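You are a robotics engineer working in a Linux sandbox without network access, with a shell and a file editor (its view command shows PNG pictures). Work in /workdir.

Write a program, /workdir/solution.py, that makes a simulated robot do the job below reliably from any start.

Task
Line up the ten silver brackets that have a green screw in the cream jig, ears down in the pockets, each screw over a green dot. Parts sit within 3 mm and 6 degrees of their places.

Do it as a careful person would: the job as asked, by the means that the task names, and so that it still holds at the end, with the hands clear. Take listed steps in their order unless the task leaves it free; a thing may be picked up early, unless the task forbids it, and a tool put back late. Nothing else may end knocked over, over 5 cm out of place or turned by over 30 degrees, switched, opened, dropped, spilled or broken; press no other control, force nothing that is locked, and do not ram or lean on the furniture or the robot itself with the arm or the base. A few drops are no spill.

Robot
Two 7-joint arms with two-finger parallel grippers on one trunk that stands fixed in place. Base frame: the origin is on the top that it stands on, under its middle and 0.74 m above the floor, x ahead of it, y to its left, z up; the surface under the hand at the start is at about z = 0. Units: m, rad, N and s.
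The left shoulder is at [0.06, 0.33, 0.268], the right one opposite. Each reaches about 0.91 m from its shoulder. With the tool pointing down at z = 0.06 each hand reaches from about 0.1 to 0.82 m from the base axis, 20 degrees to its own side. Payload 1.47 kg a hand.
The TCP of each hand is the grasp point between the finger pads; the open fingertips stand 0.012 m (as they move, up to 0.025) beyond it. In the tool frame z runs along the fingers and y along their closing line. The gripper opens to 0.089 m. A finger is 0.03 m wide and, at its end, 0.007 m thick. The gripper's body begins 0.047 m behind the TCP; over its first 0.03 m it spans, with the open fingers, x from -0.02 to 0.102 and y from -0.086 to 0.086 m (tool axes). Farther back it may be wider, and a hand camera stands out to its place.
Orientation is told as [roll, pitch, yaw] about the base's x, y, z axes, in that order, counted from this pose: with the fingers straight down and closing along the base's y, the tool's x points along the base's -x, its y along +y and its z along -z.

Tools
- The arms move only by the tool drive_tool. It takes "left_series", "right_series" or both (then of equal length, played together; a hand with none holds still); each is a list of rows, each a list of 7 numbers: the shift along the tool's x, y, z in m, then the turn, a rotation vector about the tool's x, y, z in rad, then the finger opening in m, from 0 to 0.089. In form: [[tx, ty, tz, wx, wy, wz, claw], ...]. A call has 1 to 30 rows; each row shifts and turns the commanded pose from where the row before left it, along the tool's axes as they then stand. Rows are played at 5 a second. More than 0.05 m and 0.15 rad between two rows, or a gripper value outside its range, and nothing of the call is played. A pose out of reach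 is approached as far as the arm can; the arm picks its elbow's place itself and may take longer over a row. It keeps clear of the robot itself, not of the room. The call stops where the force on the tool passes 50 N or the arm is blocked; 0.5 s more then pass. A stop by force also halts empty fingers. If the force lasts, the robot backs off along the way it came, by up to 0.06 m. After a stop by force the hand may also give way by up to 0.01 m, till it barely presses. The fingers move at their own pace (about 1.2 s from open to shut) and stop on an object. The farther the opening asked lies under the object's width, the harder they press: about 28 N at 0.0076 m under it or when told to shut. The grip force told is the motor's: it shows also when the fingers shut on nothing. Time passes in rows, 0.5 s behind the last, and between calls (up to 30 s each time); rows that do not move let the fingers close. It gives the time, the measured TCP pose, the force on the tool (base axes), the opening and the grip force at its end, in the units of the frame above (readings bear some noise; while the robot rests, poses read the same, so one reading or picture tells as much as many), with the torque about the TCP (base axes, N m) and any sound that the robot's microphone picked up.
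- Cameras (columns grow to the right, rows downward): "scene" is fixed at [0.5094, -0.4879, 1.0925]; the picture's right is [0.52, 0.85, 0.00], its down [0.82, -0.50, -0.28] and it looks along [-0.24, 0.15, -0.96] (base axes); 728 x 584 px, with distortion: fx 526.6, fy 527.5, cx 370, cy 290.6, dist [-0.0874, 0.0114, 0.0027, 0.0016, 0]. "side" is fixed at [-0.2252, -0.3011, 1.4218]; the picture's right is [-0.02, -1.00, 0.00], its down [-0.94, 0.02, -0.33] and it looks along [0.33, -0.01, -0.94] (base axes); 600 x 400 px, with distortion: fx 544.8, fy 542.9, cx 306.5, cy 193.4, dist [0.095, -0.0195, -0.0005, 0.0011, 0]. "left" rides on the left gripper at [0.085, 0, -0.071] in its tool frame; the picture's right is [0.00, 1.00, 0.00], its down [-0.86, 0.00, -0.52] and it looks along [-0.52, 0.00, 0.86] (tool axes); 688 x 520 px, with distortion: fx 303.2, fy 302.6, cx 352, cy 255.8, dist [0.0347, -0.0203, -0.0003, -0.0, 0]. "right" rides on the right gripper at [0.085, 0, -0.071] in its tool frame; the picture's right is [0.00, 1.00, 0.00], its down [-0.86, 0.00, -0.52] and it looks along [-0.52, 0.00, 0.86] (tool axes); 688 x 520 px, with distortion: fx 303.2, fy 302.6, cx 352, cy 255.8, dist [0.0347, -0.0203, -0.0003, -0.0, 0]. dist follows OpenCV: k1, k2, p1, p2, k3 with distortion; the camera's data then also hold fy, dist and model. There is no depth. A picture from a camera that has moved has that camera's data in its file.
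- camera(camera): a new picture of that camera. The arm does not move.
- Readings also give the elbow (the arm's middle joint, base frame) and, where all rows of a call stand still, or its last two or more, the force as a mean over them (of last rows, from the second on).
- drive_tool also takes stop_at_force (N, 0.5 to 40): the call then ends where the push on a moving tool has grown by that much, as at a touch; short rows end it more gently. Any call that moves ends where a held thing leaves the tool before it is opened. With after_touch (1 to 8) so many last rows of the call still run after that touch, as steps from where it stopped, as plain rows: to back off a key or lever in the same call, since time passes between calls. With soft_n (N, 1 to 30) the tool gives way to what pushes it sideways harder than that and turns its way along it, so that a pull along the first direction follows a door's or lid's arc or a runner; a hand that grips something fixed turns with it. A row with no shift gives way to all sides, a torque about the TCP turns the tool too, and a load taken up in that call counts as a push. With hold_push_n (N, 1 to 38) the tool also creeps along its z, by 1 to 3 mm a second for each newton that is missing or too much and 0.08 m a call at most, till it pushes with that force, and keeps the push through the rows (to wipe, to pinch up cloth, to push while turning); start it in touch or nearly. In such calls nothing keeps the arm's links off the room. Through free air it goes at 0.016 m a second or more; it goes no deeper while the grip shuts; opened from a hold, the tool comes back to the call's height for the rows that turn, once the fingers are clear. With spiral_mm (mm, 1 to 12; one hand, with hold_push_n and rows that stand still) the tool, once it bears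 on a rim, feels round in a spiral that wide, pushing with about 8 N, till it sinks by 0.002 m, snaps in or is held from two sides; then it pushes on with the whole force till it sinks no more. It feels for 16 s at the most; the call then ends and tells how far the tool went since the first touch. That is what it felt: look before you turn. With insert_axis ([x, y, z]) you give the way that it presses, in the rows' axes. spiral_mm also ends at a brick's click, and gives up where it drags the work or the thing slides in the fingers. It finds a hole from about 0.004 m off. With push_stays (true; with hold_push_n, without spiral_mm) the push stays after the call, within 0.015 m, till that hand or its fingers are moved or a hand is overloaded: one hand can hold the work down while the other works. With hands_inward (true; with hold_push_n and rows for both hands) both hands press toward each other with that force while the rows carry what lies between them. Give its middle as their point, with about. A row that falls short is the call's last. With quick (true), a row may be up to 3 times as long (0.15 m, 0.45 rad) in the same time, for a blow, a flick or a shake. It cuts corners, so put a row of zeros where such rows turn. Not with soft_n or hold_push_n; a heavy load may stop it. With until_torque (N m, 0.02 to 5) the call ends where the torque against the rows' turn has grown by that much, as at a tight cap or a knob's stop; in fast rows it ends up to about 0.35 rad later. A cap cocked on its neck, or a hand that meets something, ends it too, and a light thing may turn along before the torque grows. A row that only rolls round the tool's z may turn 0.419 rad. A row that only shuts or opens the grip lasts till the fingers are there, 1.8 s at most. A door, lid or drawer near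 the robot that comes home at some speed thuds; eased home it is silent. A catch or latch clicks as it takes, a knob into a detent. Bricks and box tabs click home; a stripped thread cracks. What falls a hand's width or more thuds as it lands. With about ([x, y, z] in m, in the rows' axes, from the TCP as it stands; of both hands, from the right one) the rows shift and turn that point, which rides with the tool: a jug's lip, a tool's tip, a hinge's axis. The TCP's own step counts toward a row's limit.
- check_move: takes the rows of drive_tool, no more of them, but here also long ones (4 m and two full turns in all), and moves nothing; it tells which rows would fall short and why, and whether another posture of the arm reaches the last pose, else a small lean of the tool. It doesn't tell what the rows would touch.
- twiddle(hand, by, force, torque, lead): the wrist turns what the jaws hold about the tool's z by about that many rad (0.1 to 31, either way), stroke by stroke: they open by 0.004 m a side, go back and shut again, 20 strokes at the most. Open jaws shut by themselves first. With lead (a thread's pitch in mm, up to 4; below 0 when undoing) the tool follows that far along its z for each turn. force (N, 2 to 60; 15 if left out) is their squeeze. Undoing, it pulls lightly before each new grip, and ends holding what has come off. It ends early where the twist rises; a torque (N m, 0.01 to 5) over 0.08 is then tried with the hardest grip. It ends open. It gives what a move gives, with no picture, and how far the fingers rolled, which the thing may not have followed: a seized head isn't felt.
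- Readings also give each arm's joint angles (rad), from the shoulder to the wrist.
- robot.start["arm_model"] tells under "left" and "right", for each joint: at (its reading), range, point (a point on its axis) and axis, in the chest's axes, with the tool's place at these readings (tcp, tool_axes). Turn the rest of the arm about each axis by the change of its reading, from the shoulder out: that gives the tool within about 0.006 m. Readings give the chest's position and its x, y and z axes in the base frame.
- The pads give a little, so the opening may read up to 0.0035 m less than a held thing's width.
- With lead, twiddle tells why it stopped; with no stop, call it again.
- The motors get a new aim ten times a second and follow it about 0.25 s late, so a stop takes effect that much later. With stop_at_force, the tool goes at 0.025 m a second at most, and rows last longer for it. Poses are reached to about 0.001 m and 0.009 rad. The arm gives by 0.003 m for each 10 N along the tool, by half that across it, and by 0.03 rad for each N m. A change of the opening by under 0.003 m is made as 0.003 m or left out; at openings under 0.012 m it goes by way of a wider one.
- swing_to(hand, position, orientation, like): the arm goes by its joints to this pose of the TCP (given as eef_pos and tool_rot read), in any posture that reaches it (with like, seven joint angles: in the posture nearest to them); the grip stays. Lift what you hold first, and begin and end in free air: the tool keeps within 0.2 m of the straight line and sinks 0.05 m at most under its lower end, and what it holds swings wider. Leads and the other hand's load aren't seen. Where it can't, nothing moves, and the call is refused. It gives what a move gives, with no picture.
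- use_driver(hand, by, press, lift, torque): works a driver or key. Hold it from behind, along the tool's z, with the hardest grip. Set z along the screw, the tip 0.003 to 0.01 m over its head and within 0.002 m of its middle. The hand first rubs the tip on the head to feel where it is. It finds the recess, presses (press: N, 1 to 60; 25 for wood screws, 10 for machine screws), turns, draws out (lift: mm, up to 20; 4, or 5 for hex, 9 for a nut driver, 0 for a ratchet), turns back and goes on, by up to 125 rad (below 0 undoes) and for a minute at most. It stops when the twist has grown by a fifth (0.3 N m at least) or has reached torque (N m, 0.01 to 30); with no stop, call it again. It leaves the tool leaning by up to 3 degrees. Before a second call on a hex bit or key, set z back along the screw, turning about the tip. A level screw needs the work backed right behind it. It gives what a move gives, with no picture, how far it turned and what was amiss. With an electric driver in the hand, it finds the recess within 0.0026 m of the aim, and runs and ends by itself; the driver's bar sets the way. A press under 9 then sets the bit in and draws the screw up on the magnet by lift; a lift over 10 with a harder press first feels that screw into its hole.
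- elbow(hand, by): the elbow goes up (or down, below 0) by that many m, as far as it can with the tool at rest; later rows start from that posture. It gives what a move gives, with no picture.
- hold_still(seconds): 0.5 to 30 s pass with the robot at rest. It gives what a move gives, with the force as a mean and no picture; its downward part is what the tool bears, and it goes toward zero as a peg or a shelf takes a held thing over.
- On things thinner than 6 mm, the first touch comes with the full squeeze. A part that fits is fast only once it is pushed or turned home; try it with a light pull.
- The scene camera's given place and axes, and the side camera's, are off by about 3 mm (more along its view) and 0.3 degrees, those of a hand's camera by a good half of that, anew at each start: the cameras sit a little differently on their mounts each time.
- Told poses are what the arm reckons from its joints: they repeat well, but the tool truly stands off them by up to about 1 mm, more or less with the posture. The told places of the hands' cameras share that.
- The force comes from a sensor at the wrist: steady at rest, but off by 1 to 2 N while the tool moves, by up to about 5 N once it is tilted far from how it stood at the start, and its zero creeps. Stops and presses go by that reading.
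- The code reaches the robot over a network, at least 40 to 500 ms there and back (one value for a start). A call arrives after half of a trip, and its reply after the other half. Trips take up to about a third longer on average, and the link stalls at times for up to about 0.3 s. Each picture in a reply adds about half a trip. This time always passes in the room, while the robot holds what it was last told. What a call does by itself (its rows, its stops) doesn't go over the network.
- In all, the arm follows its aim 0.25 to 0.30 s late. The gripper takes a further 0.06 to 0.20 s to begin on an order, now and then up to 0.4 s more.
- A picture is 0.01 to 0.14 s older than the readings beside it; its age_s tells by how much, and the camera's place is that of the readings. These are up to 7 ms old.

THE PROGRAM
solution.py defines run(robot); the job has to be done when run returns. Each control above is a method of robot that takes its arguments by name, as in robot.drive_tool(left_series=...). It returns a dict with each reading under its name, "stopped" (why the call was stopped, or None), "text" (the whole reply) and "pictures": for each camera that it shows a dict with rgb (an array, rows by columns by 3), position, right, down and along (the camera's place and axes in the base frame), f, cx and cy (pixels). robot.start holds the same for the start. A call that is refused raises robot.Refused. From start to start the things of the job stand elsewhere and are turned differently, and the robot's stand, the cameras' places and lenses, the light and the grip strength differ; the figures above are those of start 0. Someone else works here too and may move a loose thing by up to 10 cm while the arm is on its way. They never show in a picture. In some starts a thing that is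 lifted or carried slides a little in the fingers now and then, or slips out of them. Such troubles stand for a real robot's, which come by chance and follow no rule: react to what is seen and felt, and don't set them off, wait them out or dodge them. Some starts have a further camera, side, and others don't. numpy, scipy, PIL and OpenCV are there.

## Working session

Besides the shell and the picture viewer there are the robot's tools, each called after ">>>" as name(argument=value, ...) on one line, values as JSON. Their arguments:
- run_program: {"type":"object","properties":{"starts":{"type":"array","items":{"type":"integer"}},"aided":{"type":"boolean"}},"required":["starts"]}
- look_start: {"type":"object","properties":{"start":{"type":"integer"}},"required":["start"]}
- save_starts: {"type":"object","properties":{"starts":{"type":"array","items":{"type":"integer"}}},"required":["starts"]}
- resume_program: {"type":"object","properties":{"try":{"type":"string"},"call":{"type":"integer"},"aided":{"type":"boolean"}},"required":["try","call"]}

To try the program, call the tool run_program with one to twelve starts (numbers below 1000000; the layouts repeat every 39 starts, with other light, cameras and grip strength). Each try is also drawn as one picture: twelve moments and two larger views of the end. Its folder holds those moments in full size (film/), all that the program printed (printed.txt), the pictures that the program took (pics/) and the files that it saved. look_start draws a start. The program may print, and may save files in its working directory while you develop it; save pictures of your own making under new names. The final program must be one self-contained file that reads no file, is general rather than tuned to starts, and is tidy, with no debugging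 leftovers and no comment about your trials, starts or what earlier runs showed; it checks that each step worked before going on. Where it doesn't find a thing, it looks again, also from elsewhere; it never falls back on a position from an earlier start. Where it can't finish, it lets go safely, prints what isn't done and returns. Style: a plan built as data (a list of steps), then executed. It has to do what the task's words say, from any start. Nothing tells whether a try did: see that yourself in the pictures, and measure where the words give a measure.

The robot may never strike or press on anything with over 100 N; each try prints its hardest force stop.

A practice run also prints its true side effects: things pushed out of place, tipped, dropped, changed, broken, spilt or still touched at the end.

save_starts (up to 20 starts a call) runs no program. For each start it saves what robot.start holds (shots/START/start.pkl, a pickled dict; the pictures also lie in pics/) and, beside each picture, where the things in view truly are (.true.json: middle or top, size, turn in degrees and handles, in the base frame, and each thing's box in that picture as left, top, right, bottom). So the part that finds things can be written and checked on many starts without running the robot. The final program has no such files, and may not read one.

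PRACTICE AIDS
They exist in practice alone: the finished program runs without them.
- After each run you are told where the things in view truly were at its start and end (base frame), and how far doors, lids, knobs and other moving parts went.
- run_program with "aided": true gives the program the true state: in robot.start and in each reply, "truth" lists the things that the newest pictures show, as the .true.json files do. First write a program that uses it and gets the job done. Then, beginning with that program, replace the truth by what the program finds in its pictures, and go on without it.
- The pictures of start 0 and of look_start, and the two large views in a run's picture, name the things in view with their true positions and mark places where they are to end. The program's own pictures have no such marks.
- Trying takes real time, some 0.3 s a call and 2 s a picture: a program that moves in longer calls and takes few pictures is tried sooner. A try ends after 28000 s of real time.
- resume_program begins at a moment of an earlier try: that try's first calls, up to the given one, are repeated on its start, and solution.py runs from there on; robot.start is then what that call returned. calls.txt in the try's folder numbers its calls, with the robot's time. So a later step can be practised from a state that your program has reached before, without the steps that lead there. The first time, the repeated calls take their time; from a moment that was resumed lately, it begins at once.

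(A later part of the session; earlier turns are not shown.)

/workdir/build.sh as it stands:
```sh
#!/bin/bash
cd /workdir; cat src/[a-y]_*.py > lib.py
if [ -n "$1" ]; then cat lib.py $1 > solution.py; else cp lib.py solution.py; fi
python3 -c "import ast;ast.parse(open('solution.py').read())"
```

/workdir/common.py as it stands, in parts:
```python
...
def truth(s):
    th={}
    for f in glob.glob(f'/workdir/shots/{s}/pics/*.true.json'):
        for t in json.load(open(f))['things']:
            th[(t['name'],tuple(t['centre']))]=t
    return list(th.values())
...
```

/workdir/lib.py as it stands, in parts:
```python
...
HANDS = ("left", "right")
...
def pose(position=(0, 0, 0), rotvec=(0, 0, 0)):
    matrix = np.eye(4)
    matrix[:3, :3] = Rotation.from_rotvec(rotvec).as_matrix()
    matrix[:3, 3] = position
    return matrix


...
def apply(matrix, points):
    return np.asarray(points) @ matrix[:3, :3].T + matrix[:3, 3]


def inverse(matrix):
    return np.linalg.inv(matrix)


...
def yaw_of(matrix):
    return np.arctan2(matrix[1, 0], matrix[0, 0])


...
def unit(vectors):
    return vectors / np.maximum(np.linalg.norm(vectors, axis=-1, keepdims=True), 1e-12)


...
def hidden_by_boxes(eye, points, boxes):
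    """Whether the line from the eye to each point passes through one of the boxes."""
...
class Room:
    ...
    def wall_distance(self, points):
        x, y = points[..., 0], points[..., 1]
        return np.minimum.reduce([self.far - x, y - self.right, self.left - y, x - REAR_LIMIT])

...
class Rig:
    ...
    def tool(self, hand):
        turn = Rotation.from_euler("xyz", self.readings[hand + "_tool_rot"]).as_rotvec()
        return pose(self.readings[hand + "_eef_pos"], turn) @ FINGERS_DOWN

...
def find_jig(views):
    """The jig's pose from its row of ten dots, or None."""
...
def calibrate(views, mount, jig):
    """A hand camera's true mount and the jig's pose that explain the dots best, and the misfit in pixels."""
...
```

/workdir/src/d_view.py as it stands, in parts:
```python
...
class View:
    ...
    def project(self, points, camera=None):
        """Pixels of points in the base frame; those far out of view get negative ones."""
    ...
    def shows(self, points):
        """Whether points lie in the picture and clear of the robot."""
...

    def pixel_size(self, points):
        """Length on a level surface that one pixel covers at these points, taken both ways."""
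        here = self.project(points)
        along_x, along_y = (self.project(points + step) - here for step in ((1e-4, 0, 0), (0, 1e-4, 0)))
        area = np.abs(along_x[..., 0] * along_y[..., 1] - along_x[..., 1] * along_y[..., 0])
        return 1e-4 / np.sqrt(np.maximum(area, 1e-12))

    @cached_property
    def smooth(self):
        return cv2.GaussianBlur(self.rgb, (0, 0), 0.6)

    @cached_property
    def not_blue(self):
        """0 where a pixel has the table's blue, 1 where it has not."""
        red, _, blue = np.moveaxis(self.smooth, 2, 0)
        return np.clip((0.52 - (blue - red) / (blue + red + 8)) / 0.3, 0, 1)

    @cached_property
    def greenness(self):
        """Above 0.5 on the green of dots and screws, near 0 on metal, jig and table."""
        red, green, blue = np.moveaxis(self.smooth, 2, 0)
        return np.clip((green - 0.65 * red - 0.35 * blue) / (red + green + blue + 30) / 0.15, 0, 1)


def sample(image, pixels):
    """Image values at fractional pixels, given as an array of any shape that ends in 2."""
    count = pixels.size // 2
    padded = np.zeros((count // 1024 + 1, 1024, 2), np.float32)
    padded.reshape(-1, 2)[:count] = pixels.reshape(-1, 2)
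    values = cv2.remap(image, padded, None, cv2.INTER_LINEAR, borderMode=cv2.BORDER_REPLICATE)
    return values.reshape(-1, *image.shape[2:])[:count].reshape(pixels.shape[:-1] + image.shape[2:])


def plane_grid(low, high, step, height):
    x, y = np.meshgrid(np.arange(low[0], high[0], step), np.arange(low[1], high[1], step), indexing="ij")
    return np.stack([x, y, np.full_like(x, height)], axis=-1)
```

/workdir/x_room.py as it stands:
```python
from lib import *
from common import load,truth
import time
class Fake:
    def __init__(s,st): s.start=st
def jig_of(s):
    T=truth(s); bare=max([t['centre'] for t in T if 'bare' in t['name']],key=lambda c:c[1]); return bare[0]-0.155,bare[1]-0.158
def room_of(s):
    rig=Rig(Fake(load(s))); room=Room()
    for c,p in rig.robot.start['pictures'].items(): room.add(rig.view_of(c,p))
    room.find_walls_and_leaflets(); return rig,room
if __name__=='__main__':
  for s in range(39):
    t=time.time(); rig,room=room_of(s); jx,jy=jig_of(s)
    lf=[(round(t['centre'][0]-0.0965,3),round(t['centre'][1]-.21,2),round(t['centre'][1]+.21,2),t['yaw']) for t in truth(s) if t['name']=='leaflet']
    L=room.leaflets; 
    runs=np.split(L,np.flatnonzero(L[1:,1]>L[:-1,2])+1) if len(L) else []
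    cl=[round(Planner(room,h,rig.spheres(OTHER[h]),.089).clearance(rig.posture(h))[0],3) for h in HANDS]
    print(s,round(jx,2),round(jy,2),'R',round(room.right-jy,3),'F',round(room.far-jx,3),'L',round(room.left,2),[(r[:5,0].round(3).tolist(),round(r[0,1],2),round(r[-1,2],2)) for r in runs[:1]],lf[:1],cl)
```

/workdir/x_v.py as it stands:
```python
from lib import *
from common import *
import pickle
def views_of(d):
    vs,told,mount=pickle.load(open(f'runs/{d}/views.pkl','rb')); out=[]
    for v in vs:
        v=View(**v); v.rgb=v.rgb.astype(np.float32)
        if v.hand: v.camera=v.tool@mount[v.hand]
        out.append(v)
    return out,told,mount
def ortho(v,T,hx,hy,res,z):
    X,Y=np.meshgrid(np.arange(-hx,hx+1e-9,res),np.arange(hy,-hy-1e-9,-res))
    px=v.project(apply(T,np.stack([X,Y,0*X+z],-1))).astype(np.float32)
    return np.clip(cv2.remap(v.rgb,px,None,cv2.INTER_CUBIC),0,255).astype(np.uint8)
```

View /workdir/v/a.png

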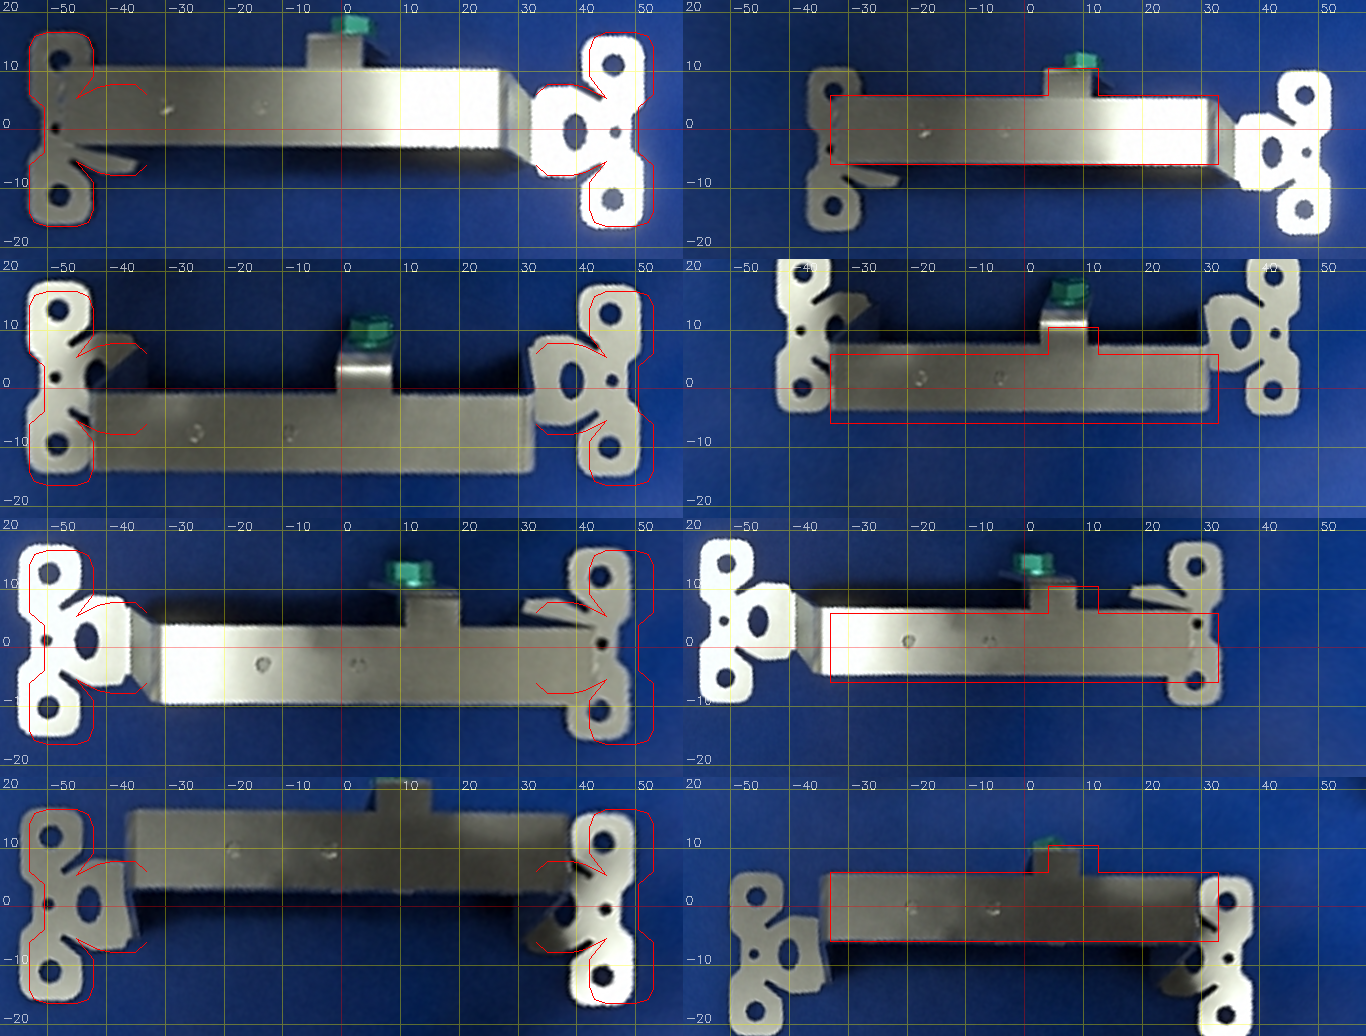

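```bash
cd /workdir && cat > src/i_bracket.py <<'EOF'
# ------------------------------------------------------ the bracket's shape
# Its frame lies on the ears' underside: x along the bridge, y toward the tab with the screw.

def mirrored(points):
    return np.vstack([points, np.array(points) * (1, -1, 1)])


def outline(corners, height):
    """Points about every 1.5 mm along a line through corners given in mm, each with the line's direction."""
    corners = 0.001 * np.column_stack([corners, np.full(len(corners), height)])
    points, directions = [], []
    for a, b in zip(corners, corners[1:]):
        count = max(1, round(np.linalg.norm(b - a) / 0.0015))
        points += [a + (b - a) * (n + 0.5) / count for n in range(count)]
        directions += [unit(b - a)] * count
    return np.stack([points, directions], axis=1)


def hole(x, y, half_length, half_width):
    around = np.linspace(0, 2 * np.pi, 9)
    return outline(np.column_stack([x + half_length * np.cos(around), y + half_width * np.sin(around)]), 0.7)


HALF_TURN = np.diag([-1.0, -1.0, 1.0, 1.0])
HALF_EAR = outline([(50.6, 0), (50.6, 3.8), (53, 6), (53, 14), (52.2, 15.8), (50, 16.5), (45, 16.5), (43, 15.7),
                    (42.2, 13.5), (42.2, 9.5)], 0.7)
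EAR = np.vstack([part * (1, side, 1) for side in (1, -1) for part in (
    HALF_EAR, outline([(41, 7.4), (39, 7.7), (35, 7.7)], 0.7), hole(47.7, 11.6, 2.1, 2.1))] + [hole(41, 0, 2.1, 3.2)])
EDGES = np.vstack([EAR, EAR * (-1, 1, 1)] + [outline(corners, 20) for corners in (
    [(-32, -5.8), (32, -5.8)], [(-32, 5.8), (3, 5.8)], [(13.5, 5.8), (32, 5.8)],
    [(4, 6.5), (4, 9.5)], [(12.5, 6.5), (12.5, 9.5)])])
SOLID_PARTS = 0.001 * np.array([((-33, -5.2, 19.4), (33, 5.2, 20.2)), ((4.6, 5, 19.4), (11.9, 10.5, 20.2)),
                                ((31.8, -6, 1.5), (33, 6, 19)), ((-33, -6, 1.5), (-31.8, 6, 19)),
                                ((4, 9.5, 7), (12.5, 10.5, 19))])
EAR_METAL = 0.001 * mirrored([(x, y, 1) for x, y in ((47.5, 15), (44, 12), (51.5, 12), (47.5, 8), (50.5, 7.5),
                                                     (47.5, 3.5), (37, 4.5))])
EAR_GROUND = 0.001 * mirrored([(x, y, 1) for x, y in ((56, 0), (57, 6), (57, 13), (54, 19.5), (47.5, 20.5),
                                                      (41, 19), (38, 14))])
BRIDGE_METAL = 0.001 * mirrored([(x, 2.5, 20) for x in range(-27, 28, 9)])
BRIDGE_GROUND = 0.001 * mirrored([(x, 10, 20) for x in (-22, -17, 0, 17, 22)])
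SILHOUETTE = ((EAR_METAL, EAR_GROUND), (EAR_METAL * (-1, 1, 1), EAR_GROUND * (-1, 1, 1)), (BRIDGE_METAL, BRIDGE_GROUND))
TAB_TOP = 0.001 * np.array([(x, y, 20) for x in (6, 8.3, 10.5) for y in (8, 9)])
SCREW_HEAD = 0.001 * np.array([(8.3 + x, y, 12 + z) for x in (-2, 0, 2) for y in (12.5, 14) for z in (-2, 0, 2)])


def in_sight(view, bracket, points):
    """Which points of a bracket a picture shows, hidden neither by the robot nor by the bracket itself."""
    eye = apply(inverse(bracket), view.eye)
    return view.shows(apply(bracket, points)) & ~hidden_by_boxes(eye, points + 0.001 * unit(eye - points), SOLID_PARTS)


# -------------------------------------------------------- finding brackets

def spot_brackets(view, room, coarsest=0.0026):
    """Rough poses at which a bracket's silhouette stands out against the blue table."""
    step = 0.002
    cells = room.cells[::4, ::4].reshape(-1, 3)
    cells = cells[view.shows(cells) & (view.pixel_size(cells) < coarsest) & (room.wall_distance(cells) > 0)]
    if len(cells) == 0:
        return []
    low, high = cells.min(axis=0) - 0.08, cells.max(axis=0) + 0.08
    layers = {}
    for height in (0.001, 0.02):
        points = plane_grid(low, high, step, height)
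        layers[height] = np.where(view.shows(points), sample(view.not_blue, view.project(points)), np.nan)
    bridge = layers[0.02] > 0.5
    slender = bridge & ~ndimage.maximum_filter(ndimage.minimum_filter(bridge, 13), 13)
    middles = np.argwhere(slender[33:-33, 33:-33]) + 33

    def mean_metal(turn, points, unseen):
        places = middles[:, None] + np.round(apply(turn, points)[:, :2] / step).astype(int)
        return np.nan_to_num(layers[points[0, 2]][places[..., 0], places[..., 1]], nan=unseen).mean(axis=1)

    yaws = np.arange(48) * np.pi / 48
    contrasts = np.array([[mean_metal(turn, metal, 0.5) - mean_metal(turn, ground, 0.2) for metal, ground in SILHOUETTE]
                          for turn in (flat_pose(0, 0, 0, yaw) for yaw in yaws)])
    scores = np.where(contrasts.min(axis=1) > 0.2, contrasts.mean(axis=1), 0)
    found = []
    while scores.size and scores.max() > 0.5:
        yaw, middle = np.unravel_index(scores.argmax(), scores.shape)
        found.append(flat_pose(*(low[:2] + step * middles[middle]), 0, yaws[yaw]))
        scores[:, np.linalg.norm(middles - middles[middle], axis=1) * step < 0.025] = 0
    return found


def fit_bracket(view, guess, ranges, pivot=np.eye(4)):
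    """The pose near a guess at which a bracket's edges match the picture best, and the share of them that do.

    The ranges bound the shifts along and the turns about the axes of a pivot in the bracket's frame.
    """
    edges = EDGES[in_sight(view, guess, EDGES[:, 0])]
    if len(edges) < 0.3 * len(EDGES):
        return guess, 0.0
    origin, local = guess @ pivot, apply(inverse(pivot), edges[:, 0])
    along = unit(view.project(apply(guess, edges[:, 0] + 1e-4 * edges[:, 1])) - view.project(apply(guess, edges[:, 0])))
    normals = along[:, ::-1] * (1, -1)
    levers = [np.linalg.norm(np.delete(local, axis, 1), axis=1).max() for axis in range(3)]
    strides = 2.5 * view.pixel_size(guess[:3, 3]) / np.array([1, 1, 1, *levers])
    ranges = np.array(ranges, float)
    free = np.eye(6)[ranges > 0] * strides

    def pixels_at(changes):
        turns = Rotation.from_rotvec(changes[:, 3:]).as_matrix()
        return view.project(apply(origin, local @ np.swapaxes(turns, 1, 2) + changes[:, None, :3]))

    def refine(change):
        for reach in (3, 2, 1.5, 1.5):
            here, *moved = pixels_at(change + np.vstack([np.zeros(6), 0.1 * free]))
            offsets, strengths = view.nearest_edges(here, normals, reach)
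            slopes = 10 * ((np.array(moved) - here) * normals).sum(axis=2).T
            weights = strengths / (1 + (2 * offsets / reach) ** 2)
            normal = slopes.T @ (slopes * weights[:, None]) + np.eye(len(free))
            change = change + np.linalg.solve(normal, slopes.T @ (weights * offsets)) @ free
        offsets, strengths = view.nearest_edges(pixels_at(change[None])[0], normals, 2.5)
        return np.mean(np.minimum(2 * strengths, 1) / (1 + offsets ** 4)), change

    counts = np.ceil(ranges / strides).astype(int)
    if np.prod(2.0 * counts + 1) <= 15000:
        changes = np.stack(np.meshgrid(*[np.arange(-n, n + 1) for n in counts]), axis=-1).reshape(-1, 6) * strides
    else:
        changes = np.random.default_rng(0).uniform(-1, 1, (15000, 6)) * ranges
    scores = np.concatenate([view.edge_strength(pixels_at(batch), normals).mean(axis=1)
                             for batch in np.array_split(changes, 1 + len(changes) // 1000)])
    support, change = max(map(refine, changes[np.argsort(-scores)[:1 + len(changes) // 600]]), key=lambda fit: fit[0])
    return origin @ pose(change[:3], change[3:]) @ inverse(pivot), support


def tab_sign(view, bracket):
    """Above 0 where the tab and the screw show on the bracket's own +y side, below 0 on the other."""
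    def signs_of_tab(side):
        tab, head = (view.project(apply(side, points)) for points in (TAB_TOP, SCREW_HEAD))
        return sample(view.not_blue, tab).mean() + sample(view.greenness, head).max()

    return signs_of_tab(bracket) - signs_of_tab(bracket @ HALF_TURN)


def shows_screw(view, bracket):
    """True where the green screw shows, False where it plainly is missing, None where the picture can't tell."""
    head = SCREW_HEAD[in_sight(view, bracket, SCREW_HEAD)]
    green = np.sort(sample(view.greenness, view.project(apply(bracket, head))))
    if len(head) >= 4 and green[-3] > 0.5:
        return True
    if len(head) >= 14 and green[-1] < 0.25 and view.pixel_size(bracket[:3, 3]) < 0.001:
        return False
    return None


def is_brass(view, bracket):
    metal = np.vstack([metal for metal, _ in SILHOUETTE])
    red, _, blue = sample(view.smooth, view.project(apply(bracket, metal))).T
    return np.median((red - blue) / (red + blue + 8)) > 0.16


EOF
python3 - <<'EOF'
s=open('src/d_view.py').read()
s=s.replace('''

def sample(image''','''
    @cached_property
    def edge_tensor(self):
        """Products of the colour gradients, relative to the brightness around."""
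        scale = 8 * (cv2.GaussianBlur(self.rgb.mean(axis=2), (0, 0), 2) + 15)[..., None]
        across, down = (cv2.Sobel(self.smooth, cv2.CV_32F, *order) / scale for order in ((1, 0), (0, 1)))
        return np.dstack([(across * across).mean(axis=2), (across * down).mean(axis=2), (down * down).mean(axis=2)])

    def edge_strength(self, pixels, normals):
        """0 to 1 for how clear an edge with the given normal lies at each pixel."""
        xx, xy, yy = np.moveaxis(sample(self.edge_tensor, pixels), -1, 0)
        x, y = normals.T
        slope = np.sqrt(np.maximum((x * x - y * y) * (xx - yy) + 4 * x * y * xy, 0))
        return slope / (slope + 0.05)

    def nearest_edges(self, pixels, normals, reach):
        """Offset along each normal to the clearest edge within reach, and that edge's strength."""
        steps = np.arange(-reach - 1, reach + 1.1, 0.5)
        profiles = self.edge_strength(pixels + steps[:, None, None] * normals, normals)
        peaks, each = profiles[2:-2].argmax(axis=0) + 2, np.arange(len(pixels))
        before, top, after = (profiles[peaks + shift, each] for shift in (-2, 0, 2))
        shift = np.clip((after - before) / np.maximum(2 * (2 * top - before - after), 1e-6), -0.5, 0.5)
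        return steps[peaks] + shift, top * (top >= np.maximum(before, after))


def sample(image''')
open('src/d_view.py','w').write(s)
EOF
./build.sh; cat > x_det.py <<'EOF'
from x_v import *
from x_room import room_of
import time,sys
def draw(v,B,im,col=(255,0,0),k=1):
    E=EDGES[in_sight(v,B,EDGES[:,0]),0]
    for p in v.project(apply(B,E)): cv2.circle(im,tuple(((p+0.5)*k-0.5).round().astype(int)),0 if k==1 else 1,col,-1)
def report(v,room,T,verbose=True):
    t0=time.time(); F=spot_brackets(v,room); t1=time.time(); out=[]
    for g in F:
        B,sup=fit_bracket(v,g,(0.003,0.003,0,0,0,0.06)); ts=tab_sign(v,B)
        if ts<0: B=B@HALF_TURN
        B,sup=fit_bracket(v,B,(0.001,0.001,0,0,0,0.01))
        t=min(T,key=lambda t:np.linalg.norm(t['centre'][:2]-B[:2,3])); d=(B[:2,3]-t['centre'][:2])*1000; dy=(np.degrees(yaw_of(B))-t['yaw']+180)%360-180
        out.append((t['name'][:4],round(float(v.pixel_size(B[:3,3]))*1000,1),d.round(1).tolist(),round(float(dy),1),round(float(sup),2),round(float(abs(ts)),2),shows_screw(v,B),bool(is_brass(v,B))))
    return out,t1-t0,time.time()-t1
if __name__=='__main__':
  for d in sys.argv[1:]:
    s=int(d.split('start')[1]); vs,told,mount=views_of(d); _,room=room_of(s%39); T=[t for t in truth(s%39) if 'bracket' in t['name']]
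    for i,v in enumerate(vs):
        if i>4 and i<len(vs)-8: continue
        out,a,b=report(v,room,T); print(i,v.hand,v.tool[:3,3].round(2),round(a,2),round(b,2))
        for o in out: print('   ',*o)
EOF
python3 x_det.py 008_start14
```

```text
0 left [0.3  0.45 0.34] 0.65 0.04
    zinc 1.0 [2.5, -1.7] 0.0 0.95 1.36 None False
    zinc 0.9 [2.4, -1.0] -0.1 0.96 1.46 True False
1 left [0.3  0.2  0.34] 0.53 0.06
    bare 1.2 [2.0, -2.3] -0.0 0.85 0.86 None False
    zinc 1.6 [2.6, -3.0] 0.0 0.82 1.7 True False
    zinc 1.4 [1.9, -2.1] -0.2 0.84 1.69 True False
    zinc 1.6 [2.5, -2.8] -0.3 0.84 1.17 None False
    zinc 1.7 [2.1, -2.8] -0.3 0.82 0.38 None False
2 left [0.3  0.15 0.34] 0.61 0.08
    bare 1.3 [1.8, -2.2] -0.2 0.83 0.92 None False
    zinc 1.6 [1.2, -2.7] 0.1 0.83 0.96 None False
    zinc 1.0 [1.7, -1.7] -0.3 0.93 1.73 True False
    zinc 1.9 [1.0, -3.3] -0.3 0.79 1.51 True False
    zinc 1.9 [1.3, -1.3] -0.3 0.79 0.65 None False
    bare 2.4 [1.1, -4.4] -0.8 0.74 0.8 None False
    zinc 2.6 [-0.1, -2.2] -1.9 0.75 0.65 None False
    zinc 2.6 [0.6, -3.6] -0.6 0.76 1.4 True False
3 right [ 0.3  -0.3   0.34] 0.57 0.06
    zinc 1.8 [-2.1, 0.1] -0.3 0.79 0.52 None False
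    bare 2.6 [-1.5, 0.4] -0.1 0.74 0.53 None False
    bare 1.4 [-2.0, 0.3] -0.1 0.84 0.85 None False
    zinc 1.8 [-1.6, 0.7] -0.0 0.79 1.58 True False
    zinc 2.2 [-2.1, -0.0] 0.1 0.73 1.26 None False
    zinc 1.2 [-2.2, 0.6] -0.6 0.85 1.16 True False
4 right [ 0.29 -0.05  0.07] 0.15 0.0
13 left [0.31 0.32 0.06] 0.15 0.05
    zinc 0.5 [-0.6, -1.3] -0.4 0.86 2.0 True False
    zinc 0.5 [-2.2, -0.2] -0.4 0.88 1.04 None False
    zinc 0.8 [1.1, -0.3] -0.6 0.86 1.0 None False
    zinc 0.9 [86.1, -142.2] -7.0 0.31 0.1 False False
14 left [0.35 0.32 0.06] 0.16 0.04
    zinc 0.9 [-4.3, 0.9] -0.3 0.83 1.05 None False
    zinc 0.5 [-2.2, -0.9] -0.4 0.8 2.0 True False
15 left [0.35 0.36 0.06] 0.17 0.05
    zinc 0.5 [-1.8, -1.6] -0.3 0.74 2.0 True False
    zinc 0.5 [-4.1, -0.0] 0.0 0.69 1.03 None False
16 left [0.31 0.36 0.06] 0.15 0.04
    zinc 0.5 [-0.9, -2.0] -0.6 0.75 1.42 None False
17 left [0.59 0.33 0.06] 0.14 0.04
    zinc 0.5 [-1.6, -2.6] -0.2 0.67 2.0 True False
18 left [0.57 0.34 0.06] 0.14 0.03
    zinc 0.5 [-0.6, -3.6] -0.4 0.66 2.0 True False
19 left [0.55 0.3  0.06] 0.16 0.04
    zinc 0.5 [-1.1, -1.0] -0.1 0.66 1.94 True False
    zinc 0.9 [1.9, 0.6] 0.0 0.84 1.86 True False
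20 left [0.56 0.29 0.06] 0.16 0.05
    zinc 0.5 [-2.2, 0.1] -0.0 0.67 1.67 None False
    bare 1.0 [-0.3, 5.7] -1.0 0.91 0.84 None False
    zinc 0.7 [1.0, 1.5] 0.1 0.92 0.97 None False
```

```bash
cd /workdir && cat > x_shape.py <<'EOF'
from x_det import *
R=[[] for _ in EDGES]
for d in ('008_start14','008_start9'):
    s=int(d.split('start')[1]); vs,told,mount=views_of(d); _,room=room_of(s%39); T=[t for t in truth(s%39) if 'bracket' in t['name']]
    jig=find_jig(vs)
    for h in HANDS:
        mine=[v for v in vs if v.hand==h and (v.tool[2,3]>0.065)]
        m,j,res=calibrate(mine,told[h],jig)
        for v in vs:
            if v.hand==h: v.camera=v.tool@m
    for i,v in enumerate(vs):
        for g in spot_brackets(v,room,0.0007):
            if v.pixel_size(g[:3,3])>0.00065: continue
            B,sup=fit_bracket(v,g,(0.003,0.003,0,0,0,0.06))
            if tab_sign(v,B)<0: B=B@HALF_TURN
            B,s6=fit_bracket(v,B,(0.002,0.002,0.003,0.01,0.01,0.01))
            B,s6=fit_bracket(v,B,(0.001,0.001,0.001,0.01,0.01,0.01))
            if s6<0.6: continue
            t=min(T,key=lambda t:np.linalg.norm(t['centre'][:2]-B[:2,3]))
            print(d,i,v.hand,v.tool[:3,3].round(2),t['centre'][:2],((B[:3,3]-[*t['centre'][:2],0])*1000).round(1),np.degrees(B[:2,2]).round(1),round(sup,2),round(s6,2))
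            vis=in_sight(v,B,EDGES[:,0]); E=EDGES[vis]; px=v.project(apply(B,E[:,0])); al=unit(v.project(apply(B,E[:,0]+1e-4*E[:,1]))-px); n=al[:,::-1]*(1,-1)
            off,st=v.nearest_edges(px,n,2.5)
            n3=np.cross(E[:,1],(0,0,1)); k=((v.project(apply(B,E[:,0]+1e-3*n3))-px)*n).sum(1)
            for a,o,w in zip(np.flatnonzero(vis),off/k,st):
                if w>0.5: R[a].append(o)
r=np.array([np.median(x) if x else 0 for x in R]); n3=np.cross(EDGES[:,1],(0,0,1))
im=np.full((440,1200,3),255,np.uint8)
for e,o,n in zip(EDGES[:,0],r,n3):
    p=np.array([600+e[0]*1e4,220-e[1]*1e4]); q=p+o*n[:2]*(1,-1)*40
    cv2.circle(im,tuple(p.astype(int)),2,(0,0,0),-1); cv2.line(im,tuple(p.astype(int)),tuple(q.astype(int)),(0,0,255),2)
cv2.imwrite('v/a.png',im); print(len(EDGES),np.abs(r).mean())
EOF
python3 x_shape.py
```

```text
008_start14 5 right [ 0.31 -0.06  0.12] [0.446, -0.09] [-2.6  0.6  0.8] [0.1 0.5] 0.9 0.95
008_start14 7 right [ 0.31 -0.06  0.12] [0.446, -0.09] [-3.1 -0.   1.2] [ 0.6 -0.6] 0.88 0.92
008_start14 9 left [0.31 0.06 0.12] [0.465, 0.041] [ 0.2 -1.9  2.2] [-1.   0.4] 0.75 0.97
008_start14 12 left [0.21 0.33 0.06] [0.192, 0.314] [-0.3 -1.3 -0.3] [-0.   0.3] 0.91 0.93
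008_start14 13 left [0.31 0.32 0.06] [0.332, 0.342] [-0.9 -1.3 -0.9] [ 0.1 -0.2] 0.85 0.95
008_start14 13 left [0.31 0.32 0.06] [0.431, 0.255] [-1.6 -1.1 -1.1] [0.1 0.1] 0.84 0.95
008_start14 14 left [0.35 0.32 0.06] [0.332, 0.342] [-1.6 -1.2 -1.3] [-0.4 -0.1] 0.8 0.96
008_start14 15 left [0.35 0.36 0.06] [0.332, 0.342] [-1.4 -1.6 -1.6] [0.1 0.1] 0.74 0.94
008_start14 15 left [0.35 0.36 0.06] [0.431, 0.255] [-2.2 -1.3 -1.9] [0.2 0.3] 0.65 0.97
008_start14 16 left [0.31 0.36 0.06] [0.332, 0.342] [-1.7 -1.6 -1.3] [ 0.8 -0.4] 0.74 0.95
008_start14 17 left [0.59 0.33 0.06] [0.568, 0.316] [-1.7 -1.9 -3. ] [ 0.7 -0.2] 0.65 0.95
008_start14 18 left [0.57 0.34 0.06] [0.568, 0.316] [-1.4 -2.1 -3. ] [ 0.8 -0.4] 0.63 0.96
008_start14 19 left [0.55 0.3  0.06] [0.568, 0.316] [-1.3 -1.7 -3. ] [0.2 0.1] 0.65 0.94
008_start14 20 left [0.56 0.29 0.06] [0.568, 0.316] [-1.5 -1.3 -3. ] [0.3 0.3] 0.66 0.96
008_start9 5 right [ 0.24 -0.11  0.07] [0.147, 0.037] [-1.  -1.6  0.7] [ 0.8 -0.2] 0.94 0.95
008_start9 6 right [ 0.26 -0.1   0.12] [0.419, -0.108] [-1.9  0.7  2.9] [0.4 0.5] 0.89 0.94
008_start9 6 right [ 0.26 -0.1   0.12] [0.147, 0.037] [-0.6 -1.8  1.2] [ 0.7 -0.3] 0.93 0.94
008_start9 8 right [ 0.25 -0.1   0.12] [0.419, -0.108] [-1.7 -0.9  2.5] [ 0.3 -1.3] 0.87 0.94
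008_start9 10 left [0.26 0.02 0.12] [0.412, 0.014] [-0.1  0.2  0.8] [0.4 0.6] 0.97 0.98
008_start9 12 left [0.26 0.02 0.12] [0.147, 0.037] [ 0.5 -0.1  0.9] [ 0.8 -0.5] 0.91 0.97
008_start9 13 left [0.2  0.31 0.06] [0.226, 0.322] [ 0.4 -0.2  1.1] [-0.3  0.1] 0.88 0.95
008_start9 14 left [0.24 0.3  0.06] [0.226, 0.322] [ 0.  -0.3  0.8] [-0.5  0.4] 0.85 0.95
008_start9 15 left [0.25 0.33 0.06] [0.226, 0.322] [-0.  -0.5  1. ] [-0.1 -0.2] 0.84 0.93
008_start9 16 left [0.24 0.35 0.06] [0.226, 0.322] [ 0.2 -0.7  0.7] [-0.3 -0.6] 0.87 0.96
008_start9 17 left [0.38 0.27 0.06] [0.379, 0.245] [ 0.4 -0.2  1.3] [0.2 0.1] 0.77 0.93
008_start9 18 left [0.35 0.24 0.06] [0.379, 0.245] [ 0.4 -0.3  0.7] [ 0.7 -0. ] 0.8 0.93
008_start9 19 left [0.36 0.23 0.06] [0.379, 0.245] [ 0.5 -0.1  0.8] [0.1 0.1] 0.83 0.94
008_start9 19 left [0.36 0.23 0.06] [0.226, 0.322] [ 1.4 -0.7  0.9] [-0.2 -0.1] 0.92 0.97
008_start9 20 left [0.4  0.23 0.06] [0.379, 0.245] [ 0.5 -0.2  0.7] [-0.6  0.3] 0.85 0.95
242 0.11556989223554485
```

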